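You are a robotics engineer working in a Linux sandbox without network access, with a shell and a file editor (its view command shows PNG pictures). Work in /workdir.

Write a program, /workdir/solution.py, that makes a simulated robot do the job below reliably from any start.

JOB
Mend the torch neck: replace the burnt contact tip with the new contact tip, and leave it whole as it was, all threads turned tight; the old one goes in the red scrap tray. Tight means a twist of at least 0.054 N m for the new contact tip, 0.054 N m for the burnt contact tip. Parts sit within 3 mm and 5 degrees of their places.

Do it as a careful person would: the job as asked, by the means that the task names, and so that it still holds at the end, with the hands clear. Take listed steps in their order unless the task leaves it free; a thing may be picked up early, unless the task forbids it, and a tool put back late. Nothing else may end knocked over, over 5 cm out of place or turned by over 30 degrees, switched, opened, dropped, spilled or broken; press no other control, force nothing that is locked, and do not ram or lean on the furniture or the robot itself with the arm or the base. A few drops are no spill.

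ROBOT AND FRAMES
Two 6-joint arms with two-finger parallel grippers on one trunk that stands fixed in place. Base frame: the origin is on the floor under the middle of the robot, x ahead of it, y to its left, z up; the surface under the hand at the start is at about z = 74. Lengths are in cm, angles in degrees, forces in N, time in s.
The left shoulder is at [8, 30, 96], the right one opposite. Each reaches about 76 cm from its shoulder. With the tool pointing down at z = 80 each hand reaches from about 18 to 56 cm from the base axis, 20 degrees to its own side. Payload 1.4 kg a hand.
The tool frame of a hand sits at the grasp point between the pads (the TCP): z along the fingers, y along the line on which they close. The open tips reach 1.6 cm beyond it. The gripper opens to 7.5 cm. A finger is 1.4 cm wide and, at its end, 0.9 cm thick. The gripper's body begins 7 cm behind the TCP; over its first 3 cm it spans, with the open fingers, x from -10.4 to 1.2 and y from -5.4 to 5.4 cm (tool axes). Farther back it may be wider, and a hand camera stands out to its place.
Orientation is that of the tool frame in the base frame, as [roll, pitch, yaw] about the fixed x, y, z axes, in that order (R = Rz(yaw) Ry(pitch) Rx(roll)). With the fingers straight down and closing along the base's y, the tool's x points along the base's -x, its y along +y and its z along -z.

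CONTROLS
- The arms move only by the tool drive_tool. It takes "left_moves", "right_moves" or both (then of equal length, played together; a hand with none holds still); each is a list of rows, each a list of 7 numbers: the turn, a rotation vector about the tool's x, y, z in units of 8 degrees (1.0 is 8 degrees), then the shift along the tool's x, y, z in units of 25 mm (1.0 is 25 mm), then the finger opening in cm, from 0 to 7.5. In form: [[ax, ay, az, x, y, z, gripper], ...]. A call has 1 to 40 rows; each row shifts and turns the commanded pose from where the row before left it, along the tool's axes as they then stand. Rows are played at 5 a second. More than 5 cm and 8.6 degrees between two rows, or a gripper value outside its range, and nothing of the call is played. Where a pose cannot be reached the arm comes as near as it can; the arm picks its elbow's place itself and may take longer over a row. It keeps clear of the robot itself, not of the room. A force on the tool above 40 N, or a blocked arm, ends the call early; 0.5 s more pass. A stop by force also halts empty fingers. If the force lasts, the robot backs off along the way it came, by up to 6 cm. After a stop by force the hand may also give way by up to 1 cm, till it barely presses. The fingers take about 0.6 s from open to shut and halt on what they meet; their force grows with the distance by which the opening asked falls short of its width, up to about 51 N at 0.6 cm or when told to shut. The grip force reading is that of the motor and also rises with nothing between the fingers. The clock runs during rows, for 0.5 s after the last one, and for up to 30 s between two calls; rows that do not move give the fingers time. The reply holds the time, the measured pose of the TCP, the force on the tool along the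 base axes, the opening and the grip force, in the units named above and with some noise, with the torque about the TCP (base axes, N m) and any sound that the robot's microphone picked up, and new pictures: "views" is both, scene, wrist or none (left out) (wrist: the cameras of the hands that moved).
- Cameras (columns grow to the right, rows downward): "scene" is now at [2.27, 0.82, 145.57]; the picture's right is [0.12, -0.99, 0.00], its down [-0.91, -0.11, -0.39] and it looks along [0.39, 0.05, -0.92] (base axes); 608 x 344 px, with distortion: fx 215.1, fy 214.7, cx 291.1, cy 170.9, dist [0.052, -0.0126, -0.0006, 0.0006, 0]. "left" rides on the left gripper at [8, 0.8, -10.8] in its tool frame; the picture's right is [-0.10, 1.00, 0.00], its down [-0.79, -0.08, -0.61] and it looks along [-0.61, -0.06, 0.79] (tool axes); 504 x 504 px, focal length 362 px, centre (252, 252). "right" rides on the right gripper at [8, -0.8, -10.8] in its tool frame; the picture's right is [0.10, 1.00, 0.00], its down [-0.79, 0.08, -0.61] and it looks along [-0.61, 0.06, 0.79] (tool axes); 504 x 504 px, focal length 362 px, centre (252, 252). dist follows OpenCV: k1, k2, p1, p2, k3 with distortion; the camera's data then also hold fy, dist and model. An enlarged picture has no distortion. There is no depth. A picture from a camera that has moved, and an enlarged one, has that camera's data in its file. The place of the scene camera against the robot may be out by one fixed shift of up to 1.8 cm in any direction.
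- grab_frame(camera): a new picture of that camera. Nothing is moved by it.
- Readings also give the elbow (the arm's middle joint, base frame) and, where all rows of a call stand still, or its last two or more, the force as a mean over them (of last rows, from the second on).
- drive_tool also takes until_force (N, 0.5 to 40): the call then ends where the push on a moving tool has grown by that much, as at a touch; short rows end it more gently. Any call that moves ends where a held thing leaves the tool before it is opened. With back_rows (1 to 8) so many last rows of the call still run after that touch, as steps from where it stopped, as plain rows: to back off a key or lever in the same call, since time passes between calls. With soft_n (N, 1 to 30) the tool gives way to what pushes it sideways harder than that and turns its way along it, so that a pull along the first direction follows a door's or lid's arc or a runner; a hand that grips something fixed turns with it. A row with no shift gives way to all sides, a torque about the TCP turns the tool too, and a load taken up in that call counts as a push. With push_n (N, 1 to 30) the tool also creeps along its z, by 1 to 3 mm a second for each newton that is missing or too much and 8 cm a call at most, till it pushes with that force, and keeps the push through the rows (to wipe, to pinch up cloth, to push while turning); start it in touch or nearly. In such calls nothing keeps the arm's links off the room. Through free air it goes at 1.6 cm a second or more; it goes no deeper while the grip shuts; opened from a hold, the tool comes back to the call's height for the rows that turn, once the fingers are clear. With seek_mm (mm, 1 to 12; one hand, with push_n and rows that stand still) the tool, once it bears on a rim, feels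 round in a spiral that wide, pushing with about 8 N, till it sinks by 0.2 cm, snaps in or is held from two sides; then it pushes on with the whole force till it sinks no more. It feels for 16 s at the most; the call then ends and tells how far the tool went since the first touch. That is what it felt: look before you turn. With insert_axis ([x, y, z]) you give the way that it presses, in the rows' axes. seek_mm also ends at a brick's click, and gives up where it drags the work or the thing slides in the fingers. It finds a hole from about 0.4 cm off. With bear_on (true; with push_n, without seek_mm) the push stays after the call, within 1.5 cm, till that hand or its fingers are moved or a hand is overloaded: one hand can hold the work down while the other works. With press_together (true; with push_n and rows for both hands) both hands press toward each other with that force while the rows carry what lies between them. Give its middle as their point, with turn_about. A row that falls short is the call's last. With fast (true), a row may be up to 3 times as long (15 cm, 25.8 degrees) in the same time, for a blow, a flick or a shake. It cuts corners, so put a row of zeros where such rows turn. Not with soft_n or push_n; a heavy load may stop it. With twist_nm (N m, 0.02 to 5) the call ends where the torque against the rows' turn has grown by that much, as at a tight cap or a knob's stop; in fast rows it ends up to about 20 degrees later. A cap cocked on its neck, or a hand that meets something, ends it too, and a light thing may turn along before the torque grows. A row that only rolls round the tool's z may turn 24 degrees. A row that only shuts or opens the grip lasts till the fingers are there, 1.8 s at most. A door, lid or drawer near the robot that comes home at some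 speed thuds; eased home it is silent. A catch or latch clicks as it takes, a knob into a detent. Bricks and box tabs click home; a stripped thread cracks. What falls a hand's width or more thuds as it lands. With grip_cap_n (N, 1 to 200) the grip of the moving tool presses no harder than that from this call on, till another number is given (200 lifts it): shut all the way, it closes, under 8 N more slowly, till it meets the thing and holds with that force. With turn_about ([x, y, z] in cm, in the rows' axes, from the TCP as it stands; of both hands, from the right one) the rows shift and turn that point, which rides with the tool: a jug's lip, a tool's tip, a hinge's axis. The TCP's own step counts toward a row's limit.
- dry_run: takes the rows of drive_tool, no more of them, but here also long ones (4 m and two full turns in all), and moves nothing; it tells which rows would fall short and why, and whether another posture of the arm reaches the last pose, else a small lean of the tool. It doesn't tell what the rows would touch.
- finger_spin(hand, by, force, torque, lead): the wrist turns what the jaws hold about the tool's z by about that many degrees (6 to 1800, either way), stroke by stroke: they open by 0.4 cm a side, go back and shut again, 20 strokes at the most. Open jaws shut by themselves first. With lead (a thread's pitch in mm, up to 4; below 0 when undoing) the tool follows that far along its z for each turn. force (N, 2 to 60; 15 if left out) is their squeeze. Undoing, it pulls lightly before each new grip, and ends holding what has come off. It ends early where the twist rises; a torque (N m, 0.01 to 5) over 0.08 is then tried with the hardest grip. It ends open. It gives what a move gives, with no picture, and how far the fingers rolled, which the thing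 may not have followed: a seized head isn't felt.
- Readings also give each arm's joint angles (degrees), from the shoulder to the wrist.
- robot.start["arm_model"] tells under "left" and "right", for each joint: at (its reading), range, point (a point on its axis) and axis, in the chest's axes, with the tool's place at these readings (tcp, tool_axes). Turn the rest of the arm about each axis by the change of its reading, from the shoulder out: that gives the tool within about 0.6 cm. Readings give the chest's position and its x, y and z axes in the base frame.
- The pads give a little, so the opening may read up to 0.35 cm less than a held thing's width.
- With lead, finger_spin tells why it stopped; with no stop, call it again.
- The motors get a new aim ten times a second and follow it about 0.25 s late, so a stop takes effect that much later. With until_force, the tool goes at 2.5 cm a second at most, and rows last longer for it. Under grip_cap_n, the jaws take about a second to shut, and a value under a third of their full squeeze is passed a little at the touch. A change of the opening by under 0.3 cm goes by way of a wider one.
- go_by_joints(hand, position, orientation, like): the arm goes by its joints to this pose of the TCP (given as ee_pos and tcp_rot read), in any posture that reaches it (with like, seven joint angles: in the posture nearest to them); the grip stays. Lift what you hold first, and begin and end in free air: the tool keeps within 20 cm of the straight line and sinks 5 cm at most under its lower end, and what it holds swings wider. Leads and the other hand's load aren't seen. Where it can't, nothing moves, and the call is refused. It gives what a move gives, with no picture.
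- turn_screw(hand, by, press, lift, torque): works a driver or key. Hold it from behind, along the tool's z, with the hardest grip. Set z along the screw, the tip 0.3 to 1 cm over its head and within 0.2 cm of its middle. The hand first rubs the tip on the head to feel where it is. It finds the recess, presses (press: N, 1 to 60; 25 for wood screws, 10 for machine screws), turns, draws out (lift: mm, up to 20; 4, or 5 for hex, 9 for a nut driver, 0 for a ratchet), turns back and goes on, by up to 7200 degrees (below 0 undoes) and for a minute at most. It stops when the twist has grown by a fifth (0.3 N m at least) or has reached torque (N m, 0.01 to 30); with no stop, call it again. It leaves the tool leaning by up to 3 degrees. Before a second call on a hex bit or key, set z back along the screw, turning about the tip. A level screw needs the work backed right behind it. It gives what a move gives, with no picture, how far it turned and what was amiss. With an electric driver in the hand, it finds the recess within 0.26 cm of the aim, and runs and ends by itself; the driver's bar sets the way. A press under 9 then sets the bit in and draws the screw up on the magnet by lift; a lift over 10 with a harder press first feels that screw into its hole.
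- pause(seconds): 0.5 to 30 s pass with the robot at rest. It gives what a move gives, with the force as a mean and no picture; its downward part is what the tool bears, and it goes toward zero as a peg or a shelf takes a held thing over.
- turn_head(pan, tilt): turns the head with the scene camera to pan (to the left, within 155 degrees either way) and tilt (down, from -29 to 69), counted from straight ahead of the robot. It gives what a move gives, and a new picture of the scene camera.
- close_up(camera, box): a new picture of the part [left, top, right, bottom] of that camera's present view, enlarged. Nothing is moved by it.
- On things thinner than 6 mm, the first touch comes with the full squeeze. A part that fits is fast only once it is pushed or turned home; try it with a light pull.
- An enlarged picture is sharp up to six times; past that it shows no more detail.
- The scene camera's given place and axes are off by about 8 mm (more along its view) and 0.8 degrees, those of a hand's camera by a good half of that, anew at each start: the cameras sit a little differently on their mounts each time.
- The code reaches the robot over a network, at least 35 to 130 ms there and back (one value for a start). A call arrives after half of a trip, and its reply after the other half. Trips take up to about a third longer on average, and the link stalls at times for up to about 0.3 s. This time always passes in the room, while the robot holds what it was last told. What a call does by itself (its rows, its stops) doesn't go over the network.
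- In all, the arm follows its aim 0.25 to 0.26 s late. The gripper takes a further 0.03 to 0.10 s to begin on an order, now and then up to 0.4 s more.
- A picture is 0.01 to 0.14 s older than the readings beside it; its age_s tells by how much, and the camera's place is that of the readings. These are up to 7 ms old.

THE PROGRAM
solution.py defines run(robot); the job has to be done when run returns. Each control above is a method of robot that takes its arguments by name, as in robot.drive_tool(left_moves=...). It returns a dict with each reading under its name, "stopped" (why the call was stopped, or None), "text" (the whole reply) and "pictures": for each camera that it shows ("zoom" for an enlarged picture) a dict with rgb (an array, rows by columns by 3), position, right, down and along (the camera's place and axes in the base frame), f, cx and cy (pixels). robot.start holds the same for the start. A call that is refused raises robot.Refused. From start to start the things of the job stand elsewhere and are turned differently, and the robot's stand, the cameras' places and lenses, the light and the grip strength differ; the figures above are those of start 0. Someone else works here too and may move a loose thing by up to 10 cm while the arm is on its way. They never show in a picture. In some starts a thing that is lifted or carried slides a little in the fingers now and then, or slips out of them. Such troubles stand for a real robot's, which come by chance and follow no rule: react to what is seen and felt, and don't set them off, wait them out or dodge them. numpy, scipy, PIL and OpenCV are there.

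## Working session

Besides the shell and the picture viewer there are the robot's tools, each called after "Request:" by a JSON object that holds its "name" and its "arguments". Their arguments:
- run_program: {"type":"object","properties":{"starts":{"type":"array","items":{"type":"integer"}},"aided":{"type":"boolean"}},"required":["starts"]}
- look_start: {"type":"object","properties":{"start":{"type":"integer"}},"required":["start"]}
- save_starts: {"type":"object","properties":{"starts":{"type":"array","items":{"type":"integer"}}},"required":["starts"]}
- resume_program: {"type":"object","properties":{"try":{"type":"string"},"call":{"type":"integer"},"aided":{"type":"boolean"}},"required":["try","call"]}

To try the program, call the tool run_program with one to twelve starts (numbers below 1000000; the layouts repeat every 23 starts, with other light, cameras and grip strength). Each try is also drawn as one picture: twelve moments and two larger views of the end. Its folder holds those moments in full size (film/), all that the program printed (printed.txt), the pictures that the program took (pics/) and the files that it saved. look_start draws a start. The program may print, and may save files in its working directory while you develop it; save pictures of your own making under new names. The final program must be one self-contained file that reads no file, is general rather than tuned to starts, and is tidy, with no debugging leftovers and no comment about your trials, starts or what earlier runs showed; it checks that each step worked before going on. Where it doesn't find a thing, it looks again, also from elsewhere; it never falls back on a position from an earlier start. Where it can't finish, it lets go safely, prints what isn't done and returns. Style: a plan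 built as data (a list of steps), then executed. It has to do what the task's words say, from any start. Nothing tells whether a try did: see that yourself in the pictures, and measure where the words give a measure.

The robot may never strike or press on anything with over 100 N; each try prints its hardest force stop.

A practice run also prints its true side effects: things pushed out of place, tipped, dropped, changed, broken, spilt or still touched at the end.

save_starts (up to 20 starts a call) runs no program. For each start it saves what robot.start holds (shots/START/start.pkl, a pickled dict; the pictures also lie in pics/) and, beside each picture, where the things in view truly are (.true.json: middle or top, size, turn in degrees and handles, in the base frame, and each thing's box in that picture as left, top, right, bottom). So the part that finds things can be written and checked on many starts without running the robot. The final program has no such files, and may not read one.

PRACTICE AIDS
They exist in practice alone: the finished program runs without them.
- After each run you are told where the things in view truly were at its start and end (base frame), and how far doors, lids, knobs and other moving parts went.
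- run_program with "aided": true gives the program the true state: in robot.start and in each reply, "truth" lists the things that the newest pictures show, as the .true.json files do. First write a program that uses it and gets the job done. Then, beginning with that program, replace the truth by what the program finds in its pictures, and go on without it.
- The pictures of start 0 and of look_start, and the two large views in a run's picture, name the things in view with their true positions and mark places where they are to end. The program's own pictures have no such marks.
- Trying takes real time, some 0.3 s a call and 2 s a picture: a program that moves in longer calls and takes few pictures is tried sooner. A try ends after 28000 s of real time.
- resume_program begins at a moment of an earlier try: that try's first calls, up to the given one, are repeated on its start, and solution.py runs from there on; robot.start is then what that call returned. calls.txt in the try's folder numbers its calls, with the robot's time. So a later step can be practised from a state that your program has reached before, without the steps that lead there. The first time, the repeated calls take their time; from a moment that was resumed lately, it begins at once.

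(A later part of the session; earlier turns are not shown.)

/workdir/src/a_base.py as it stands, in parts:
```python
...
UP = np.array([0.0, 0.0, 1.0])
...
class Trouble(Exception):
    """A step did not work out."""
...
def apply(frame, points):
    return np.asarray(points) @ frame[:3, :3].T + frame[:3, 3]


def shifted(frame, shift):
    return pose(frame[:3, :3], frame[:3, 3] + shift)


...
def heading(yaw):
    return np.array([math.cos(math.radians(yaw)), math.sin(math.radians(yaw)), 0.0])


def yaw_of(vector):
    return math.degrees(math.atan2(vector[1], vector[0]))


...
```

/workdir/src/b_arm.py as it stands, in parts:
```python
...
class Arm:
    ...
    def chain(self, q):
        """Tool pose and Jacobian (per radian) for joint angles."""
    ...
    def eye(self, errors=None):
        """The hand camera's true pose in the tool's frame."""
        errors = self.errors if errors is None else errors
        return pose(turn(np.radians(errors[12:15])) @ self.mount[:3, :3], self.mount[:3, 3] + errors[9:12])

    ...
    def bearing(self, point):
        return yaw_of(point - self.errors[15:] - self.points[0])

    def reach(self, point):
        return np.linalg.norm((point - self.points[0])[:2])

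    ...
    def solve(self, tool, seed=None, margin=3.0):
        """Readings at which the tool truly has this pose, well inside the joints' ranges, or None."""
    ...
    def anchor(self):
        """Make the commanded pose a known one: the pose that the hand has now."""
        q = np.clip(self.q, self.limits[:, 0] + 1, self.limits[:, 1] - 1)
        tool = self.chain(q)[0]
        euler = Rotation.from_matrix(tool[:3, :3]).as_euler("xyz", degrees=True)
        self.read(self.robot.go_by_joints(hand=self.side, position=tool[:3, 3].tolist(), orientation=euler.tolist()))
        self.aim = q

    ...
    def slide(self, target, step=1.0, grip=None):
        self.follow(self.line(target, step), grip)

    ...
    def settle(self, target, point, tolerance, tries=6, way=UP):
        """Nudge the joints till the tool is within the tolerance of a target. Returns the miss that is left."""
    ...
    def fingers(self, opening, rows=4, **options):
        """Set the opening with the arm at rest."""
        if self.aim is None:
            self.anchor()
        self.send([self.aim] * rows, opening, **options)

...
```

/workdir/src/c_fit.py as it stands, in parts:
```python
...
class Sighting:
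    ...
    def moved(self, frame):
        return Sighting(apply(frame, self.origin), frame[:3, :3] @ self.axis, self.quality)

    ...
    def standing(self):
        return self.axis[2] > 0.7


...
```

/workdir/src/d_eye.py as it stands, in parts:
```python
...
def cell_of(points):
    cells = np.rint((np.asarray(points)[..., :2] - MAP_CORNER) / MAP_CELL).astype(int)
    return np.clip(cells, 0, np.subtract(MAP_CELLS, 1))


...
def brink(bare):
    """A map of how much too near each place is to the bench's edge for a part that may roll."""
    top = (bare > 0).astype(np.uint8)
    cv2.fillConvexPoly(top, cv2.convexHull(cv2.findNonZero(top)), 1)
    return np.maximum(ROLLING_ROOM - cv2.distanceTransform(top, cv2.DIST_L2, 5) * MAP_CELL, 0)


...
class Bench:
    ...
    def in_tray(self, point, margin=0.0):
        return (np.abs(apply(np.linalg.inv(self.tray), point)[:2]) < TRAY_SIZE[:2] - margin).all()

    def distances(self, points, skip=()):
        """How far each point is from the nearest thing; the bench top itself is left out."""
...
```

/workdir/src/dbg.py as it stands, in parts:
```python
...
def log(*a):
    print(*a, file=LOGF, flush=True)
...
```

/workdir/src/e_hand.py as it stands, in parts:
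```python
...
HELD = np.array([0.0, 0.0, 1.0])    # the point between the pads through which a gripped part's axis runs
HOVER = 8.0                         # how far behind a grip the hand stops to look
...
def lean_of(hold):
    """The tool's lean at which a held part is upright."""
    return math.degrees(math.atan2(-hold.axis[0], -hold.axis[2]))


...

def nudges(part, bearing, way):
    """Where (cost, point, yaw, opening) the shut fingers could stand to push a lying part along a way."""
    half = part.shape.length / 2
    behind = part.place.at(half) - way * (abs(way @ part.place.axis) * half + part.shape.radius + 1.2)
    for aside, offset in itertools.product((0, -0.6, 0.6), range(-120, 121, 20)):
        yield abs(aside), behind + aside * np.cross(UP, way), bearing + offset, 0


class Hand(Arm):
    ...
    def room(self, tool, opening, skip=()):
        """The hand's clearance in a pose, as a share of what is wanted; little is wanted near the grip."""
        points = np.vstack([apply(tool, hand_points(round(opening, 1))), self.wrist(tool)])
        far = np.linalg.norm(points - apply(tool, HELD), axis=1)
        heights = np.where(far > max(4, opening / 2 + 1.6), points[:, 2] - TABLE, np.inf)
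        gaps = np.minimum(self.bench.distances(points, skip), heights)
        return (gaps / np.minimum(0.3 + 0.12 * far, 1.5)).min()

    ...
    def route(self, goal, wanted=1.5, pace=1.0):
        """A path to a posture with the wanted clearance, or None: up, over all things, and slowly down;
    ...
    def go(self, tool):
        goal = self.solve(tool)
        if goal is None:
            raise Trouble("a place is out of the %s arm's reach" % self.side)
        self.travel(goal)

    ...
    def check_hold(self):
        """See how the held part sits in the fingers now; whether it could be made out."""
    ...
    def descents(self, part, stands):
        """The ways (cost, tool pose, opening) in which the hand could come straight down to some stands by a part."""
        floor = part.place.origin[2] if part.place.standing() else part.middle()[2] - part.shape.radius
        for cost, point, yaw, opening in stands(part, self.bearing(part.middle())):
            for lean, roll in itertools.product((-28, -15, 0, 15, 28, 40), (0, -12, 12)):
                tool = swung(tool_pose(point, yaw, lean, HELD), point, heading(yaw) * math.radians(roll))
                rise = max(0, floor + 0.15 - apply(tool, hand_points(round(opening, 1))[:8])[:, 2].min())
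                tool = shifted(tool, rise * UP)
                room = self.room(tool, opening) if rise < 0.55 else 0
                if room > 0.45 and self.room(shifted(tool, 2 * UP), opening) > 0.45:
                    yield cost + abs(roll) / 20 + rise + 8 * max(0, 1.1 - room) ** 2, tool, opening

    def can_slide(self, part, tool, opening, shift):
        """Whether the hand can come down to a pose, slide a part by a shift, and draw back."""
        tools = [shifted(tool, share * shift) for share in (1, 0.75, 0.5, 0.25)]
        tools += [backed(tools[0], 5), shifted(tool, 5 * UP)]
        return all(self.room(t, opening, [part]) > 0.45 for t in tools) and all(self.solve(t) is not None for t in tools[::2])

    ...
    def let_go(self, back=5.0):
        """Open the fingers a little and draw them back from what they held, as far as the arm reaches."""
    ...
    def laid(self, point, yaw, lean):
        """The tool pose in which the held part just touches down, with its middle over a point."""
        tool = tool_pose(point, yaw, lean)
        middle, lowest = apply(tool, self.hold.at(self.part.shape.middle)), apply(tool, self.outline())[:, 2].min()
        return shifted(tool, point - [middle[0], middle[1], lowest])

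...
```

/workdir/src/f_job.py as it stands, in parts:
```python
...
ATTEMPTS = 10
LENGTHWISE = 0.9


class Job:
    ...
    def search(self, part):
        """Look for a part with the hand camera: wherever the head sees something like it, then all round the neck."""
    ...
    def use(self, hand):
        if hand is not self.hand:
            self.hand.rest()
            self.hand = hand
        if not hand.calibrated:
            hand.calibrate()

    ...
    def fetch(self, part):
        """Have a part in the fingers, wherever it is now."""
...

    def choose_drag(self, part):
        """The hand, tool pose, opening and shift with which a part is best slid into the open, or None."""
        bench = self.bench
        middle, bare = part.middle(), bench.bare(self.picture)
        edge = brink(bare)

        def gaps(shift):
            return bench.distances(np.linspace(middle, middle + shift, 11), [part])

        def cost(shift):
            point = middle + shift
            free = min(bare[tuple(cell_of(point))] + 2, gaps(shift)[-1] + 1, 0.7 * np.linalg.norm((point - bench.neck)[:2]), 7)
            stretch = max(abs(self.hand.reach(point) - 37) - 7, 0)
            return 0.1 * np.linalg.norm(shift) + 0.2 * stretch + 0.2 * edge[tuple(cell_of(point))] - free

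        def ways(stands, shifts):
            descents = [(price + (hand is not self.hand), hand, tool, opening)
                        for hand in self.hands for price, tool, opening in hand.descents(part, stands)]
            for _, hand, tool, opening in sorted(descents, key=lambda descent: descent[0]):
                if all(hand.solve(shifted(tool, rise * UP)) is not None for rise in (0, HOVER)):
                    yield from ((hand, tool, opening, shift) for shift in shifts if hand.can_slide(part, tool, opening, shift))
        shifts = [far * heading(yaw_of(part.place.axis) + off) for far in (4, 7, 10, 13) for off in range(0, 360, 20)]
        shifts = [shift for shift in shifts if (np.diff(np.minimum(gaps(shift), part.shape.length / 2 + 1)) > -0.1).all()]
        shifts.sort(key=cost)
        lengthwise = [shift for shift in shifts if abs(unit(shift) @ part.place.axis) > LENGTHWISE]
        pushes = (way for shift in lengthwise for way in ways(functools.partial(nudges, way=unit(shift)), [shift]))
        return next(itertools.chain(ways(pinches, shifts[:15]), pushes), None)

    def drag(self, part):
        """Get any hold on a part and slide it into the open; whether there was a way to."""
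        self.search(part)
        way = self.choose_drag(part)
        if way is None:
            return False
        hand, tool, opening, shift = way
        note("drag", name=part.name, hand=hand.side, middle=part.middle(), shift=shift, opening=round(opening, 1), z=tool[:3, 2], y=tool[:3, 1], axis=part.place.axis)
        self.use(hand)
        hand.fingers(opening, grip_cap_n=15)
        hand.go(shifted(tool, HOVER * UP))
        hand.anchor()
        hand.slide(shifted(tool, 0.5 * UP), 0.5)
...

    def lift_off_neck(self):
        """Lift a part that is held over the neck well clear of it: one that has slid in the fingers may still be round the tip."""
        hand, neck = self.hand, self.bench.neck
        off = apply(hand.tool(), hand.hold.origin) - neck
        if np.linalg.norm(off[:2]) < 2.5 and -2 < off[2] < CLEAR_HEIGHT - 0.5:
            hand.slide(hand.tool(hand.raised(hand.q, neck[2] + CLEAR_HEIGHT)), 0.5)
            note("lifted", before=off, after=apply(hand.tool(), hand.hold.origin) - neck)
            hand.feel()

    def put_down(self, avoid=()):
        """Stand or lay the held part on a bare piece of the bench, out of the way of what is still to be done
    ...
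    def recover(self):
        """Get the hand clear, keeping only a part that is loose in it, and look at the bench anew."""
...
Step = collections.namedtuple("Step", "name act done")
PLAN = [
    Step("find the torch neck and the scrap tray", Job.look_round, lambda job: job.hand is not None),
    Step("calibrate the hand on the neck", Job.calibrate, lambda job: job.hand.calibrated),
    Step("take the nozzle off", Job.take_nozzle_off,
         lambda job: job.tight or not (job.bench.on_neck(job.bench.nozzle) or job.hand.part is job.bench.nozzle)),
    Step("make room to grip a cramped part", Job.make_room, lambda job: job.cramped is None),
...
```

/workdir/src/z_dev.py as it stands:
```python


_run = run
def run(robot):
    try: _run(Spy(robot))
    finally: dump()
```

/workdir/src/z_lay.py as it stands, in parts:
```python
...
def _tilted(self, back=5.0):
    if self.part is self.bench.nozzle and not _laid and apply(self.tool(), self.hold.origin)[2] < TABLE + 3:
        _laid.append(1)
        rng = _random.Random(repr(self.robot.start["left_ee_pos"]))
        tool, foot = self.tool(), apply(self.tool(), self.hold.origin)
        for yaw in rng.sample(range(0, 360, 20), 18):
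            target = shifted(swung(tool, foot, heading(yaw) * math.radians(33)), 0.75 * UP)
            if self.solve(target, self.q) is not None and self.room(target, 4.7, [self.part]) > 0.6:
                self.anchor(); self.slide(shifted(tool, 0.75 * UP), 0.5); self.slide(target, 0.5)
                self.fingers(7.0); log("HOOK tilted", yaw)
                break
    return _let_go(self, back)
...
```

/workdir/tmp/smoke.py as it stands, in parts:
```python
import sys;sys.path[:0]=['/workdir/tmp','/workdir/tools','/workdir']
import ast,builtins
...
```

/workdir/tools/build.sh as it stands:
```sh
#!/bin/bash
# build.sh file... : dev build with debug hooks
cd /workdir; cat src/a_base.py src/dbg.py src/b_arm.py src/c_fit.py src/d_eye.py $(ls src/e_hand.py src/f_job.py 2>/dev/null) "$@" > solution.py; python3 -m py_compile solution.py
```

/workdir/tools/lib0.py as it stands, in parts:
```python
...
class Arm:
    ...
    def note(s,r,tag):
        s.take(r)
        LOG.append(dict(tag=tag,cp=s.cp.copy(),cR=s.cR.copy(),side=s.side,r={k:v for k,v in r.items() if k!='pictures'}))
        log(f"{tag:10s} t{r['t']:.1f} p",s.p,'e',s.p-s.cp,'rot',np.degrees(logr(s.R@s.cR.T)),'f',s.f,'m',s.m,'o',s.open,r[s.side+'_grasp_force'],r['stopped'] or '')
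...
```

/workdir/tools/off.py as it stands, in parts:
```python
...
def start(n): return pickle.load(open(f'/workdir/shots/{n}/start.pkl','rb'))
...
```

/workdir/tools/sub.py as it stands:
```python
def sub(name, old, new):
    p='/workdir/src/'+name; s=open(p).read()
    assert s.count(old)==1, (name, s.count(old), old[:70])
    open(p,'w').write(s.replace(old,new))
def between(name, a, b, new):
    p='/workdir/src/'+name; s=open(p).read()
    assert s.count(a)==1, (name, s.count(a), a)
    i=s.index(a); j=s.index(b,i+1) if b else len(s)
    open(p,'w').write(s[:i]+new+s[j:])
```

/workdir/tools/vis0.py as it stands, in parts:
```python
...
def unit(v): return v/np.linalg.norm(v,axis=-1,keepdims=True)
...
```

```bash
cd /workdir; cat > tmp/e1.py <<'EOF'
import sys; sys.path.insert(0,'/workdir/tools')
from sub import *
between('f_job.py', '    def choose_drag(', '    def lift_off_neck(', '''    def choose_drag(self, part):
        """The hand, tool pose, opening and shift with which a part is best slid into the open, or None.
        Where there is no room to pinch a lying part, it may be pushed lengthwise."""
        bench, axis = self.bench, yaw_of(part.place.axis)
        middle, bare = part.middle(), bench.bare(self.picture)
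        edge = brink(bare)

        def gaps(shift):
            return bench.distances(np.linspace(middle, middle + shift, 11), [part])

        def cost(shift):
            point = middle + shift
            free = min(bare[tuple(cell_of(point))] + 2, gaps(shift)[-1] + 1, 0.7 * np.linalg.norm((point - bench.neck)[:2]), 7)
            stretch = max(abs(self.hand.reach(point) - 37) - 7, 0)
            return 0.1 * np.linalg.norm(shift) + 0.2 * stretch + 0.2 * edge[tuple(cell_of(point))] - free

        def outward(turns):
            shifts = [far * heading(axis + off) for far in (4, 7, 10, 13) for off in turns]
            return sorted((s for s in shifts if (np.diff(np.minimum(gaps(s), part.shape.length / 2 + 1)) > -0.1).all()), key=cost)

        def ways(stands, shifts):
            descents = [(price + (hand is not self.hand), hand, tool, opening)
                        for hand in self.hands for price, tool, opening in hand.descents(part, stands)]
            for _, hand, tool, opening in sorted(descents, key=lambda descent: descent[0]):
                if all(hand.solve(shifted(tool, rise * UP)) is not None for rise in (0, HOVER)):
                    yield from ((hand, tool, opening, shift) for shift in shifts if hand.can_slide(part, tool, opening, shift))
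        lengthwise = [] if part.place.standing() else filter(None, (outward([off]) for off in (0, 20, 160, 180, 200, 340)))
        pushes = (way for shifts in sorted(lengthwise, key=lambda shifts: cost(shifts[0]))
                  for way in ways(functools.partial(pokes, way=unit(shifts[0])), shifts))
        return next(itertools.chain(ways(pinches, outward(range(0, 360, 20))[:15]), pushes), None)

    def drag(self, part):
        """Pinch or push a part and so slide it into the open; whether there was a way to."""
        self.search(part)
        way = self.choose_drag(part)
        if way is None:
            return False
        hand, tool, opening, shift = way
        note("drag", name=part.name, hand=hand.side, middle=part.middle(), shift=shift, opening=round(opening, 1), z=tool[:3, 2], y=tool[:3, 1], axis=part.place.axis)
        self.use(hand)
        hand.fingers(opening, grip_cap_n=15)
        hand.go(shifted(tool, HOVER * UP))
        hand.anchor()
        hand.slide(shifted(tool, 0.5 * UP), 0.5)
        hand.settle(tool, HELD, (0.25, 0.2, 0.12, 2.5, 4), 4)
        if opening:
            hand.fingers(0, 8)
            if hand.opening < 0.5:
                raise Trouble("the fingers did not close on the %s" % part.name)
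        hand.slide(shifted(tool, shift + 0.15 * UP), 0.4)
        part.place = part.place.moved(shifted(np.eye(4), shift))
        hand.let_go()
        return True

''')
sub('f_job.py','\nLENGTHWISE = 0.9','')
sub('e_hand.py','def nudges(','def pokes(')
sub('e_hand.py','''        for cost, point, yaw, opening in stands(part, self.bearing(part.middle())):
''','''        for cost, point, yaw, opening in stands(part, self.bearing(part.middle())):
            if self.bench.distances(point[None], [part])[0] < 0.3:
                continue
''')
EOF
python3 tmp/e1.py
cat > src/z_wall.py <<'EOF'


# dev set-up: a part is let fall along a wall of the tray or the plate, and fetched again
import random as _random
_W = dict(drops=0, rng=None)
def _part(job): return getattr(job.bench, WHICH)
def _drop(job):
    part, bench = _part(job), job.bench
    job.fetch(part); hand = job.hand; hand.check_hold(); job.lift_off_neck()
    log("HOOK fetched after", _W["drops"])
    if _W["drops"] == DROPS:
        _W["drops"] += 1
        return job.put_down()
    rng = _W["rng"] = _W["rng"] or _random.Random(repr(job.robot.start["left_ee_pos"]) + str(SALT))
    r = part.shape.radius
    for _ in range(600):
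        frame, cx, hx, hy = rng.choice([(bench.tray, 0, 6.5, 4.5), (bench.fixture, 8, 5.7, 3.8)])
        side, gap, t = rng.randrange(4), r + rng.uniform(0.3, 1.0), rng.uniform(-0.8, 0.8)
        loc = [(cx + hx + gap, t * hy), (cx - hx - gap, t * hy), (cx + t * hx, hy + gap), (cx + t * hx, -hy - gap)][side]
        point = apply(frame, [*loc, 0]); yaw = yaw_of(frame[:3, 0]) + (90 if side < 2 else 0) + rng.choice([0, 180])
        if np.linalg.norm((point - bench.neck)[:2]) > 22 or bench.in_tray(point) or bench.distances(point[None] + r * UP)[0] < r: continue
        lean = lean_of(hand.hold) + rng.choice([-1, 1]) * rng.choice([45, 55, 70, 85])
        if not -30 < lean < 62: continue
        tools = [hand.laid(point + h * UP, yaw, lean) for h in (0.3, 1.2, 2.2, 3)]
        tool = next((t for t in tools if hand.room(t, 2 * r + 1.2) > 0.7 and hand.solve(t) is not None and hand.solve(shifted(t, 5 * UP)) is not None), None)
        if tool is None or hand.route(hand.solve(shifted(tool, 5 * UP))) is None: continue
        hand.go(shifted(tool, 5 * UP)); hand.anchor(); hand.slide(tool, 0.5)
        hand.fingers(2 * r + 1.2); hand.part = part.place = None
        hand.slide(shifted(tool, 5 * UP), 0.8)
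        _W["drops"] += 1; log("HOOK dropped by", "tray" if cx == 0 else "plate", side, point)
        return job.recover()
    raise Trouble("no place to drop")
PLAN[2:-1] = [PLAN[3], Step("drop", _drop, lambda job: _W["drops"] > DROPS)]
ATTEMPTS, DROPS, SALT, WHICH = 14, 3, 1, "new"
EOF
bash tools/build.sh src/z_dev.py; cd tmp; python3 smoke.py | tail -3; python3 mock.py | tail -5; cd ..; bash tools/build.sh src/z_dev.py src/z_wall.py
```

```text
attrs {'astype', 'tolist', 'T'}
unused ['state', 'truth'] []
ok
Done: the new tip is tight, the nozzle is on, and the burnt tip is in the scrap tray.
147 calls
dragged to [-7.52 -8.04 -9.81]
dragged to [ 2.44 -5.62 -9.16]
moved to [-7.83 -1.66 -9.89]
```

Request:
{"name": "run_program", "arguments": {"starts": [300,301,302,303,304,305,306,307], "aided": true}}

```text
start 300: the program ran to its end; ended at 860 s after 435 calls; force stops 0; side effects: none; picture: runs/054_start300/film.png
truly, at the start (base frame, cm): new contact tip middle [47.4, -21.2, 76.1], turned -42.0 degrees; gas nozzle middle [44.9, -3.0, 87.9], turned -90.0 degrees; red scrap tray top [34.4, 16.0, 74.4], turned 90.0 degrees; red scrap tray middle [34.4, 16.0, 75.4], turned -90.0 degrees; yellow plug middle [37.0, 50.5, 74.7], turned 0.0 degrees; blue plug middle [44.8, 50.1, 74.7], turned 0.0 degrees; green plug middle [29.2, 49.7, 74.7], turned 0.0 degrees; red plug middle [40.9, 52.7, 74.7], turned 0.0 degrees; black plug middle [33.1, 52.1, 74.7], turned 0.0 degrees; leaflet middle [63.6, -4.1, 87.3], turned -89.0 degrees
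truly, at the end (base frame, cm): new contact tip middle [40.1, 16.0, 74.6], turned 2.0 degrees; gas nozzle middle [44.9, -3.0, 87.9], turned -90.0 degrees; red scrap tray top [34.7, 16.5, 74.4], turned 90.0 degrees; green plug middle [29.2, 49.7, 74.7], turned 0.0 degrees; black plug middle [33.1, 52.1, 74.7], turned 0.0 degrees; yellow plug middle [37.0, 50.5, 74.7], turned 0.0 degrees; red plug middle [40.9, 52.7, 74.7], turned 0.0 degrees; blue plug middle [44.8, 50.1, 74.7], turned 0.0 degrees; red scrap tray middle [34.7, 16.5, 75.4], turned -90.0 degrees
Trouble: there is no way to grip the new tip where it is
Trouble: the fingers did not close on the new tip
Trouble: there is no way to grip the new tip where it is
Trouble: the fingers did not close on the new tip
Trouble: there is no way to grip the new tip where it is
Trouble: the fingers did not close on the new tip
Trouble: there is no way to grip the new tip where it is
Trouble: the fingers did not close on the new tip
Trouble: the new tip is not to be seen
Trouble: the new tip is not to be seen
Trouble: the new tip is not to be seen
Trouble: the new tip is not to be seen
Trouble: the new tip is not to be seen
Trouble: the new tip is not to be seen
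Trouble: the new tip is not to be seen
Trouble: the new tip is not to be seen
Not done: drop

start 301: the program ran to its end; ended at 455 s after 236 calls; force stops 0; side effects: none; picture: runs/054_start301/film.png
truly, at the start (base frame, cm): new contact tip middle [42.5, 1.4, 76.1], turned 45.0 degrees; gas nozzle middle [44.9, 7.0, 87.9], turned -90.0 degrees; red scrap tray top [34.4, 26.0, 74.4], turned 90.0 degrees; red scrap tray middle [34.4, 26.0, 75.4], turned -90.0 degrees; leaflet middle [71.8, 17.6, 87.3], turned -71.0 degrees
truly, at the end (base frame, cm): new contact tip middle [37.4, 17.9, 74.6], turned -90.0 degrees; gas nozzle middle [44.9, 7.0, 87.9], turned -90.0 degrees; red scrap tray top [34.4, 26.0, 74.4], turned 90.0 degrees; red scrap tray middle [34.4, 26.0, 75.4], turned -90.0 degrees; green plug middle [29.2, 59.7, 74.7], turned 0.0 degrees; yellow plug middle [37.0, 60.5, 74.7], turned 0.0 degrees; black plug middle [33.1, 62.1, 74.7], turned 0.0 degrees; blue plug middle [44.8, 60.1, 74.7], turned 0.0 degrees
Trouble: there is no way to grip the new tip where it is
Trouble: there is no way to grip the new tip where it is
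Trouble: there is no way to grip the new tip where it is
Trouble: there is no way to grip the new tip where it is
Trouble: there is no way to grip the new tip where it is
Trouble: there is no way to grip the new tip where it is
Trouble: there is no way to grip the new tip where it is
Trouble: there is no way to grip the new tip where it is
Trouble: there is no way to grip the new tip where it is
Trouble: there is no way to grip the new tip where it is
Trouble: there is no way to grip the new tip where it is
Trouble: there is no way to grip the new tip where it is
Trouble: there is no way to grip the new tip where it is
Not done: drop

start 302: the program ran to its end; ended at 744 s after 391 calls; force stops 0; side effects: none; picture: runs/054_start302/film.png
truly, at the start (base frame, cm): new contact tip middle [62.4, 7.8, 76.1], turned -151.0 degrees; gas nozzle middle [44.9, 7.0, 87.9], turned -90.0 degrees; red scrap tray top [36.6, 4.9, 74.4], turned 49.0 degrees; red scrap tray middle [36.6, 4.9, 75.4], turned -131.0 degrees; blue plug middle [44.8, 60.1, 74.7], turned 0.0 degrees
truly, at the end (base frame, cm): new contact tip middle [47.8, -14.8, 74.6], turned -146.0 degrees; gas nozzle middle [44.9, 7.0, 87.9], turned -90.0 degrees; red scrap tray top [36.7, 4.9, 74.4], turned 49.0 degrees; yellow plug middle [37.0, 60.5, 74.7], turned 0.0 degrees; black plug middle [33.1, 62.1, 74.7], turned 0.0 degrees; blue plug middle [44.8, 60.1, 74.7], turned 0.0 degrees; red plug middle [40.9, 62.7, 74.7], turned 0.0 degrees; red scrap tray middle [36.7, 4.9, 75.4], turned -131.0 degrees
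Trouble: there is no way to grip the new tip where it is
Trouble: something holds up the left hand
Trouble: there is no way to grip the new tip where it is
Trouble: something holds up the left hand
Trouble: there is no way to grip the new tip where it is
Trouble: something holds up the left hand
Trouble: there is no way to grip the new tip where it is
Trouble: there is no way to grip the new tip where it is
Trouble: the fingers did not close on the new tip
Trouble: there is no way to grip the new tip where it is
Trouble: there is no way to grip the new tip where it is
Done: the new tip is tight, the nozzle is on, and the burnt tip is in the scrap tray.

start 303: the program ran to its end; ended at 618 s after 285 calls; force stops 0; side effects: none; picture: runs/054_start303/film.png
truly, at the start (base frame, cm): new contact tip middle [51.0, 7.6, 76.1], turned 132.0 degrees; gas nozzle middle [48.0, 1.3, 87.9], turned -45.0 degrees; red scrap tray top [48.2, -10.9, 74.4], turned 83.0 degrees; leaflet middle [62.7, 32.5, 87.3], turned -35.0 degrees; red scrap tray middle [48.2, -10.9, 75.4], turned -97.0 degrees
truly, at the end (base frame, cm): new contact tip middle [43.4, -0.6, 74.6], turned -134.0 degrees; gas nozzle middle [48.0, 1.3, 87.9], turned -45.0 degrees; red scrap tray top [48.2, -10.9, 74.4], turned 83.0 degrees; leaflet middle [62.7, 32.5, 87.3], turned -35.0 degrees; red scrap tray middle [48.2, -10.9, 75.4], turned -97.0 degrees
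Trouble: no place to drop
Trouble: there is no way to grip the new tip where it is
Trouble: there is no way to grip the new tip where it is
Trouble: there is no way to grip the new tip where it is
Trouble: there is no way to grip the new tip where it is
Trouble: there is no way to grip the new tip where it is
Trouble: there is no way to grip the new tip where it is
Trouble: there is no way to grip the new tip where it is
Trouble: there is no way to grip the new tip where it is
Trouble: there is no way to grip the new tip where it is
Trouble: there is no way to grip the new tip where it is
Trouble: there is no way to grip the new tip where it is
Not done: drop

start 304: the program ran to its end; ended at 960 s after 456 calls; force stops 0; side effects: none; picture: runs/054_start304/film.png
truly, at the start (base frame, cm): new contact tip middle [29.3, -9.8, 76.1], turned 148.0 degrees; gas nozzle middle [44.9, -3.0, 87.9], turned -90.0 degrees; red scrap tray top [34.4, 16.0, 74.4], turned 90.0 degrees; red scrap tray middle [34.4, 16.0, 75.4], turned -90.0 degrees; yellow plug middle [37.0, 50.5, 74.7], turned 0.0 degrees; blue plug middle [44.8, 50.1, 74.7], turned 0.0 degrees; green plug middle [29.2, 49.7, 74.7], turned 0.0 degrees; red plug middle [40.9, 52.7, 74.7], turned 0.0 degrees; black plug middle [33.1, 52.1, 74.7], turned 0.0 degrees; leaflet middle [74.5, -5.0, 87.3], turned -79.0 degrees
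truly, at the end (base frame, cm): new contact tip middle [37.6, -10.4, 74.6], turned 46.0 degrees; gas nozzle middle [44.9, -3.0, 87.9], turned -90.0 degrees; red scrap tray top [35.7, 16.6, 74.4], turned 94.0 degrees; green plug middle [29.2, 49.7, 74.7], turned 0.0 degrees; black plug middle [33.1, 52.1, 74.7], turned 0.0 degrees; yellow plug middle [37.0, 50.5, 74.7], turned 0.0 degrees; red plug middle [40.9, 52.7, 74.7], turned 0.0 degrees; blue plug middle [44.8, 50.1, 74.7], turned 0.0 degrees; red scrap tray middle [35.7, 16.6, 75.4], turned -86.0 degrees
Trouble: there is no way to grip the new tip where it is
Trouble: the fingers did not close on the new tip
Trouble: there is no way to grip the new tip where it is
Trouble: the fingers did not close on the new tip
Trouble: there is no way to grip the new tip where it is
Trouble: there is no way to grip the new tip where it is
Trouble: the fingers did not close on the new tip
Trouble: there is no way to grip the new tip where it is
Trouble: the right arm stopped: stopped in row 8 (right hand): the held thing left the tool; the commanded pose is now the measured one
Trouble: there is no way to grip the new tip where it is
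Trouble: there is no way to grip the new tip where it is
Trouble: there is no way to grip the new tip where it is
Done: the new tip is tight, the nozzle is on, and the burnt tip is in the scrap tray.

start 305: the program ran to its end; ended at 737 s after 349 calls; force stops 0; side effects: none; picture: runs/054_start305/film.png
truly, at the start (base frame, cm): new contact tip middle [49.4, -21.4, 76.1], turned 2.0 degrees; gas nozzle middle [44.9, -13.0, 87.9], turned -90.0 degrees; red scrap tray top [34.4, 6.0, 74.4], turned 90.0 degrees; yellow plug middle [37.0, 40.5, 74.7], turned 0.0 degrees; blue plug middle [44.8, 40.1, 74.7], turned 0.0 degrees; red plug middle [40.9, 42.7, 74.7], turned 0.0 degrees; black plug middle [33.1, 42.1, 74.7], turned 0.0 degrees; green plug middle [29.2, 39.7, 74.7], turned 0.0 degrees; red scrap tray middle [34.4, 6.0, 75.4], turned -90.0 degrees; leaflet middle [74.3, -3.8, 87.3], turned -74.0 degrees
truly, at the end (base frame, cm): new contact tip middle [39.7, -3.6, 74.6], turned 1.0 degrees; gas nozzle middle [44.9, -13.0, 87.9], turned -90.0 degrees; red scrap tray top [34.4, 6.2, 74.4], turned 89.0 degrees; green plug middle [29.2, 39.7, 74.7], turned 0.0 degrees; black plug middle [33.1, 42.1, 74.7], turned 0.0 degrees; yellow plug middle [37.0, 40.5, 74.7], turned 0.0 degrees; red plug middle [40.9, 42.7, 74.7], turned 0.0 degrees; blue plug middle [44.8, 40.1, 74.7], turned 0.0 degrees; red scrap tray middle [34.4, 6.2, 75.4], turned -91.0 degrees
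Trouble: there is no way to grip the new tip where it is
Trouble: the fingers did not close on the new tip
Trouble: there is no way to grip the new tip where it is
Trouble: there is no way to grip the new tip where it is
Trouble: there is no way to grip the new tip where it is
Trouble: there is no way to grip the new tip where it is
Trouble: there is no way to grip the new tip where it is
Trouble: there is no way to grip the new tip where it is
Trouble: there is no way to grip the new tip where it is
Trouble: there is no way to grip the new tip where it is
Trouble: there is no way to grip the new tip where it is
Trouble: there is no way to grip the new tip where it is
Not done: drop

start 306: the program ran to its end; ended at 844 s after 383 calls; force stops 0; side effects: none; picture: runs/054_start306/film.png
truly, at the start (base frame, cm): new contact tip middle [50.1, -2.1, 76.1], turned -72.0 degrees; gas nozzle middle [39.9, -3.0, 87.9], turned -90.0 degrees; red scrap tray top [29.4, 16.0, 74.4], turned 90.0 degrees; red scrap tray middle [29.4, 16.0, 75.4], turned -90.0 degrees; blue plug middle [39.8, 50.1, 74.7], turned 0.0 degrees; yellow plug middle [32.0, 50.5, 74.7], turned 0.0 degrees; red plug middle [35.9, 52.7, 74.7], turned 0.0 degrees; leaflet middle [63.2, -3.0, 87.3], turned -89.0 degrees
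truly, at the end (base frame, cm): new contact tip middle [33.2, -11.1, 74.6], turned 51.0 degrees; gas nozzle middle [39.9, -3.0, 87.9], turned -90.0 degrees; red scrap tray top [29.4, 16.0, 74.4], turned 90.0 degrees; yellow plug middle [32.0, 50.5, 74.7], turned 0.0 degrees; green plug middle [24.2, 49.7, 74.7], turned 0.0 degrees; black plug middle [28.1, 52.1, 74.7], turned 0.0 degrees; red plug middle [35.9, 52.7, 74.7], turned 0.0 degrees; blue plug middle [39.8, 50.1, 74.7], turned 0.0 degrees; red scrap tray middle [29.4, 16.0, 75.4], turned -90.0 degrees
Trouble: there is no way to grip the new tip where it is
Trouble: there is no way to grip the new tip where it is
Trouble: a place is out of the left arm's reach
Trouble: there is no way to grip the new tip where it is
Trouble: there is no way to grip the new tip where it is
Trouble: there is no way to grip the new tip where it is
Trouble: there is no way to grip the new tip where it is
Done: the new tip is tight, the nozzle is on, and the burnt tip is in the scrap tray.

start 307: the program ran to its end; ended at 1255 s after 467 calls; force stops 0; side effects: none; picture: runs/054_start307/film.png
truly, at the start (base frame, cm): new contact tip middle [38.5, -1.2, 76.1], turned 35.0 degrees; gas nozzle middle [39.9, 2.0, 87.9], turned -90.0 degrees; red scrap tray top [29.4, 21.0, 74.4], turned 90.0 degrees; red scrap tray middle [29.4, 21.0, 75.4], turned -90.0 degrees; blue plug middle [39.8, 55.1, 74.7], turned 0.0 degrees; leaflet middle [67.0, 3.0, 87.3], turned -71.0 degrees
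truly, at the end (base frame, cm): new contact tip middle [24.2, 17.0, 74.6], turned 0.0 degrees; gas nozzle middle [39.9, 2.0, 87.9], turned -90.0 degrees; burnt contact tip middle [39.9, 2.0, 88.9], turned -90.0 degrees; red scrap tray top [29.4, 21.0, 74.4], turned 90.0 degrees; green plug middle [24.2, 54.7, 74.7], turned 0.0 degrees; yellow plug middle [32.0, 55.5, 74.7], turned 0.0 degrees; black plug middle [28.1, 57.1, 74.7], turned 0.0 degrees; blue plug middle [39.8, 55.1, 74.7], turned 0.0 degrees; red scrap tray middle [29.4, 21.0, 75.4], turned -90.0 degrees; red plug middle [35.9, 57.7, 74.7], turned 0.0 degrees
Trouble: there is no way to grip the new tip where it is
Trouble: there is no way to grip the new tip where it is
Trouble: there is no way to grip the new tip where it is
Trouble: there is no way to grip the new tip where it is
Trouble: there is no way to grip the new tip where it is
Trouble: there is no way to grip the new tip where it is
Trouble: there is no way to grip the new tip where it is
Trouble: there is no way to grip the new tip where it is
Trouble: there is no way to grip the new tip where it is
Trouble: there is no way to grip the new tip where it is
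Trouble: there is no way to grip the new tip where it is
Trouble: there is no way to grip the new tip where it is
Trouble: there is no way to grip the new tip where it is
Not done: drop
```

```bash
cd /workdir; for n in 300 302 304 305; do echo "=== $n"; grep -E "TROUBLE|TRUE new|TRUE red| drag |HOOK|settle" runs/054_start$n/log.txt | grep -v "no way to grip" | grep -A200 "HOOK dropped" | cut -c1-175 | sed 's/name=new tip //; s/contact tip//' | head -42; done
```

```text
=== 300
HOOK dropped by tray 2 [27.07  9.33 74.  ]
#85 t150 drag hand=right middle=[26.67  7.62 75.  ] shift=[  4.79 -12.09   0.  ] opening=4.0 z=[ 0.32  0.56 -0.77] y=[-0.87  0.5   0.  ] axis=[ 0.03 -1.   -0.  ]
#90 t167 settle miss=[-0.34 -0.05 -0.03  0.77 -0.47  0.13] tries=0
#91   TRUE new  [29.2, 10.1, 74.7] tilt 98 yaw -30.0
#91 t172 TROUBLE what=the fingers did not close on the new tip
#95   TRUE new  [29.3, 10.2, 74.6] tilt 90 yaw -24.0
#109 t211 drag hand=left middle=[27.48  8.35 75.06] shift=[-0.53 -9.99  0.  ] opening=4.0 z=[-0.39 -0.27 -0.88] y=[ 0.57 -0.82  0.  ] axis=[-0.39 -0.92  0.  ]
#148 t274 settle miss=[ 0.03  0.04 -0.07 -0.21  0.06  0.  ] tries=1
#149   TRUE new  [29.5, 10.9, 74.6] tilt 90 yaw 1.0
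#149 t279 TROUBLE what=the fingers did not close on the new tip
#188 t359 drag hand=left middle=[28.25  9.46 74.59] shift=[ -0. -10.   0.] opening=5.3 z=[ 0.  0. -1.] y=[ 0.66 -0.75  0.  ] axis=[-0. -1.  0.]
#192   TRUE new  [23.9, 16.4, 74.6] tilt 90 yaw -171.0
#194 t375 settle miss=[-0.05 -0.04 -0.07  0.99 -0.71 -0.33] tries=1
#195   TRUE red scrap tray [34.7, 16.5, 75.4] tilt 0 yaw -90.0
#195 t380 TROUBLE what=the fingers did not close on the new tip
#219 t425 settle miss=[-0.12  0.   -0.04  0.14 -0.62 -1.06] tries=2
#223   TRUE new  [23.9, 16.4, 76.7] tilt 90 yaw -169.0
#224   TRUE new  [24.2, 14.1, 81.0] tilt 90 yaw -169.0
HOOK fetched after 1
#226   TRUE new  [40.5, 17.8, 82.6] tilt 70 yaw -132.0
#228   TRUE new  [40.4, 17.9, 77.8] tilt 70 yaw -133.0
#229   TRUE new  [40.1, 16.0, 74.6] tilt 90 yaw 2.0
HOOK dropped by tray 3 [39.46 15.86 74.  ]
#258 t501 drag hand=right middle=[ 62.02 -32.31  74.59] shift=[-12.8    2.26   0.  ] opening=3.4 z=[ 0.63 -0.11 -0.77] y=[0.18 0.98 0.  ] axis=[ 0.87 -0.5   0.  ]
#265 t524 settle miss=[-0.17  0.12 -0.07 -0.16  0.52 -0.6 ] tries=1
#266 t528 TROUBLE what=the fingers did not close on the new tip
#287 t576 TROUBLE what=the new tip is not to be seen
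#307 t615 TROUBLE what=the new tip is not to be seen
#327 t653 TROUBLE what=the new tip is not to be seen
#347 t692 TROUBLE what=the new tip is not to be seen
#367 t731 TROUBLE what=the new tip is not to be seen
#387 t770 TROUBLE what=the new tip is not to be seen
#407 t808 TROUBLE what=the new tip is not to be seen
#427 t847 TROUBLE what=the new tip is not to be seen
=== 302
HOOK dropped by tray 1 [34.04 -3.61 74.  ]
#87 t140 drag hand=left middle=[34.88 -4.39 75.41] shift=[ 0.86 -6.95  0.  ] opening=6.0 z=[ 0.  0. -1.] y=[ 0.78 -0.63  0.  ] axis=[ 0.73 -0.68 -0.03]
#96 t161 settle miss=[-0.17  0.24 -1.95 -0.6   1.36  0.25] tries=3
#96 t161 TROUBLE what=something holds up the left hand
#114 t198 drag hand=left middle=[35.14 -4.79 75.  ] shift=[ 0.92 -6.94  0.  ] opening=6.0 z=[ 0.  0. -1.] y=[ 0.78 -0.63  0.  ] axis=[ 0.74 -0.67 -0.01]
#123 t217 settle miss=[ 0.06  0.93 -2.42  1.46  0.99  1.23] tries=3
#123 t217 TROUBLE what=something holds up the left hand
#141 t253 drag hand=left middle=[35.5  -5.21 74.38] shift=[-5.5  -4.34  0.  ] opening=6.0 z=[ 0.  0. -1.] y=[ 0.78 -0.63  0.  ] axis=[ 0.75 -0.67  0.02]
#150 t273 settle miss=[-0.1   1.08 -2.82 -1.49 -0.24  0.53] tries=3
#150 t273 TROUBLE what=something holds up the left hand
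#168 t309 drag hand=left middle=[35.39 -5.07 74.47] shift=[ 0.99 -6.93  0.  ] opening=6.0 z=[ 0.  0. -1.] y=[ 0.78 -0.63  0.  ] axis=[ 0.74 -0.67  0.01]
#177 t328 settle miss=[ 0.15  0.84 -0.24  0.29 -1.54  0.19] tries=3
#178   TRUE new  [34.9, -3.0, 74.6] tilt 89 yaw -132.0
#179   TRUE new  [35.6, -6.1, 75.0] tilt 97 yaw -126.0
#180   TRUE new  [35.6, -7.5, 75.0] tilt 95 yaw -128.0
#181   TRUE new  [35.1, -6.9, 74.6] tilt 90 yaw -130.0
#201 t375 settle miss=[ 0.08 -0.02  0.13  0.13  0.19  0.53] tries=3
#205   TRUE new  [34.9, -6.7, 76.0] tilt 91 yaw -130.0
#206   TRUE new  [34.0, -5.6, 80.9] tilt 91 yaw -130.0
HOOK fetched after 1
#208   TRUE new  [38.8, -1.1, 80.9] tilt 84 yaw -47.0
#210   TRUE new  [38.6, -0.9, 77.2] tilt 84 yaw -47.0
#211   TRUE new  [40.5, -2.1, 74.6] tilt 90 yaw -16.0
HOOK dropped by tray 3 [39.41 -3.17 74.  ]
#231 t435 drag hand=right middle=[40.79 -3.31 74.83] shift=[-5.79 -8.15  0.  ] opening=4.8 z=[-0.3   0.57 -0.77] y=[-0.89 -0.46  0.  ] axis=[0.27 0.96 0.01]
#270 t490 settle miss=[-0.04  0.16 -0.04  0.77  0.87 -0.34] tries=1
#271   TRUE new  [41.3, -1.7, 74.6] tilt 90 yaw -44.0
#271 t495 TROUBLE what=the fingers did not close on the new tip
#289 t530 drag hand=right middle=[41.2  -3.42 74.76] shift=[-4.2  -9.07  0.  ] opening=6.0 z=[ 0.  0. -1.] y=[0.67 0.74 0.  ] axis=[ 0.7   0.71 -0.03]
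#297 t547 settle miss=[-0.    0.09 -0.06  1.76  1.14 -0.1 ] tries=3
#298   TRUE new  [41.1, -2.0, 74.6] tilt 90 yaw -44.0
#299   TRUE new  [37.1, -10.8, 74.6] tilt 90 yaw -44.0
#318 t588 settle miss=[-0.01 -0.02 -0.06  0.25 -0.63 -0.52] tries=1
#322   TRUE new  [37.0, -10.9, 76.3] tilt 90 yaw -44.0
#323   TRUE new  [37.8, -9.9, 81.1] tilt 90 yaw -44.0
HOOK fetched after 2
#325   TRUE new  [40.9, -0.5, 82.4] tilt 46 yaw -14.0
#327   TRUE new  [40.9, -0.5, 77.5] tilt 46 yaw -14.0
#328   TRUE new  [41.3, -0.1, 74.6] tilt 90 yaw -40.0
HOOK dropped by tray 3 [41.46 -1.72 74.  ]
#348 t645 drag hand=right middle=[41.18 -1.78 74.76] shift=[ -4.49 -12.2    0.  ] opening=6.0 z=[ 0.  0. -1.] y=[0.65 0.76 0.  ] axis=[ 0.64  0.76 -0.03]
#354 t661 settle miss=[ 0.05 -0.12 -0.06  1.49  1.34 -0.16] tries=1
=== 304
HOOK dropped by plate 1 [40.76 -1.21 74.  ]
#93 t149 drag hand=right middle=[38.04 -1.64 74.8 ] shift=[-1.11 -6.91  0.  ] opening=3.0 z=[ 0.63 -0.11 -0.77] y=[0.18 0.98 0.  ] axis=[-1.   -0.01  0.02]
#98 t165 settle miss=[-0.15  0.18 -0.05  0.37 -0.4  -0.01] tries=0
#99   TRUE new  [40.8, -3.3, 74.7] tilt 98 yaw 100.0
#99 t170 TROUBLE what=the fingers did not close on the new tip
#103   TRUE new  [40.9, -3.3, 74.6] tilt 90 yaw 65.0
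#120 t209 drag hand=right middle=[38.68 -2.8  74.87] shift=[-3.6 -6.   0. ] opening=3.0 z=[ 0.11  0.18 -0.98] y=[-0.52 -0.83 -0.21] axis=[-0.93  0.36  0.05]
#126 t227 settle miss=[ 0.13 -0.   -0.11 -1.34 -1.6  -1.02] tries=1
#127   TRUE new  [41.3, -4.0, 74.7] tilt 100 yaw -167.0
#127 t231 TROUBLE what=the fingers did not close on the new tip
#131   TRUE new  [41.4, -4.1, 74.6] tilt 90 yaw -129.0
#149 t275 drag hand=right middle=[39.33 -3.55 74.66] shift=[ 3.06 -2.58  0.  ] opening=0 z=[ 0.33 -0.03 -0.94] y=[-0.67 -0.71 -0.21] axis=[-0.76  0.64 -0.04]
#153   TRUE new  [38.0, -8.8, 74.6] tilt 90 yaw -172.0
#155 t298 settle miss=[ 0.09 -0.04 -0.02 -0.81 -1.65 -0.32] tries=1
#176 t341 settle miss=[-0.02  0.01  0.02  1.67  1.31 -0.83] tries=1
#180   TRUE new  [37.7, -9.1, 76.4] tilt 90 yaw -171.0
#181   TRUE new  [37.5, -7.7, 81.2] tilt 90 yaw -172.0
HOOK fetched after 1
#183   TRUE new  [33.9, 8.3, 82.4] tilt 55 yaw 94.0
#185   TRUE new  [33.6, 8.3, 77.4] tilt 56 yaw 94.0
#186   TRUE new  [33.9, 8.1, 74.6] tilt 90 yaw 86.0
HOOK dropped by tray 1 [31.7   8.79 74.  ]
#206 t403 drag hand=right middle=[32.01  8.25 75.07] shift=[ 1.02 -6.92  0.  ] opening=6.0 z=[ 0.07  0.64 -0.77] y=[-0.99  0.11  0.  ] axis=[ 1.   -0.03 -0.03]
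#212 t419 settle miss=[-0.08 -0.04 -0.1   1.66  1.43  1.58] tries=1
#213 t425 TROUBLE what=the fingers did not close on the new tip
#231 t464 drag hand=left middle=[31.93  8.49 74.93] shift=[ 0.9  -6.94  0.  ] opening=6.0 z=[ 0.  0. -1.] y=[1.   0.01 0.  ] axis=[ 1.   -0.05 -0.01]
#277 t530 settle miss=[-0.13 -0.07  0.02 -0.9   0.85  1.15] tries=2
#279   TRUE new  [34.5, 1.3, 74.7] tilt 92 yaw 87.0
#281   TRUE new  [34.4, 1.3, 74.6] tilt 90 yaw 87.0
#298 t579 settle miss=[-0.11 -0.03  0.15  0.12  0.03 -0.19] tries=0
#300 t580 settle miss=[-0.1  -0.03  0.14  0.12  0.03 -0.21] tries=0
#302 t582 settle miss=[-0.1  -0.03  0.14  0.12  0.03 -0.23] tries=0
#305   TRUE new  [34.1, 0.9, 76.2] tilt 90 yaw 88.0
#306   TRUE new  [33.2, 0.5, 74.6] tilt 90 yaw 80.0
#306 t589 TROUBLE what=the right arm stopped: stopped in row 8 (right hand): the held thing left the tool; the commanded pose is now the measured one
#328 t628 drag hand=right middle=[31.6   0.87 74.82] shift=[ 0.15 -7.    0.  ] opening=2.8 z=[ 0.25 -0.05 -0.97] y=[0.2  0.98 0.  ] axis=[ 0.99 -0.15 -0.01]
#335 t648 settle miss=[ 0.11 -0.18 -0.07 -0.42  0.58 -0.72] tries=2
#337   TRUE new  [33.1, -6.4, 74.6] tilt 91 yaw 77.0
#352 t688 drag hand=right middle=[31.33 -6.19 74.8 ] shift=[-2.36  6.59  0.  ] opening=3.0 z=[ 0.  0. -1.] y=[-0.32 -0.95  0.  ] axis=[ 0.98 -0.18 -0.01]
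#358 t705 settle miss=[ 0.04 -0.1   0.01  0.13  0.31  0.06] tries=1
#359   TRUE new  [32.9, -6.9, 74.6] tilt 90 yaw 70.0
#360   TRUE new  [30.7, -0.8, 74.6] tilt 90 yaw 68.0
=== 305
HOOK dropped by tray 2 [27.32  0.74 74.  ]
#85 t145 drag hand=left middle=[27.05 -1.36 74.71] shift=[  0.15 -10.     0.  ] opening=3.3 z=[ 0.  0. -1.] y=[ 0.96 -0.28  0.  ] axis=[ 0.02 -1.    0.02]
#122   TRUE new  [27.3, -7.6, 74.6] tilt 90 yaw -179.0
#124 t208 settle miss=[ 0.18 -0.09 -0.08  0.72 -0.04 -0.19] tries=1
#125 t212 TROUBLE what=the fingers did not close on the new tip
#147 t251 settle miss=[-0.06  0.12  0.05 -0.24 -0.52 -0.25] tries=1
#151   TRUE new  [27.1, -7.4, 76.4] tilt 91 yaw -179.0
#152   TRUE new  [27.1, -7.4, 81.1] tilt 91 yaw -178.0
HOOK fetched after 1
#154   TRUE new  [30.9, -2.2, 82.1] tilt 83 yaw -96.0
#156   TRUE new  [30.7, -2.3, 77.3] tilt 83 yaw -96.0
#157   TRUE new  [28.8, -1.5, 74.6] tilt 90 yaw -101.0
HOOK dropped by tray 1 [29.9 -3.  74. ]
#191 t343 drag hand=left middle=[27.84 -1.95 74.59] shift=[ 1.46 -6.85  0.  ] opening=5.0 z=[-0.23 -0.12 -0.97] y=[ 0.46 -0.89  0.  ] axis=[ 0.95 -0.31  0.  ]
#197 t361 settle miss=[-0.12 -0.06 -0.14  0.03  0.38 -0.1 ] tries=1
#198   TRUE new  [28.4, -1.6, 74.6] tilt 90 yaw -61.0
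#198   TRUE red scrap tray [34.4, 6.2, 75.4] tilt 0 yaw -91.0
#199   TRUE new  [29.8, -8.2, 74.6] tilt 91 yaw -61.0
#219 t415 settle miss=[-0.08  0.07  0.05  0.6  -0.76  0.08] tries=1
#223   TRUE new  [29.8, -8.3, 76.4] tilt 90 yaw -61.0
#224   TRUE new  [29.9, -8.3, 81.6] tilt 90 yaw -61.0
HOOK fetched after 2
#226   TRUE new  [39.7, -3.9, 81.9] tilt 69 yaw -14.0
#228   TRUE new  [39.7, -4.0, 77.0] tilt 69 yaw -14.0
#229   TRUE new  [39.7, -3.6, 74.6] tilt 90 yaw 1.0
HOOK dropped by plate 2 [38.37 -4.5  74.  ]
```

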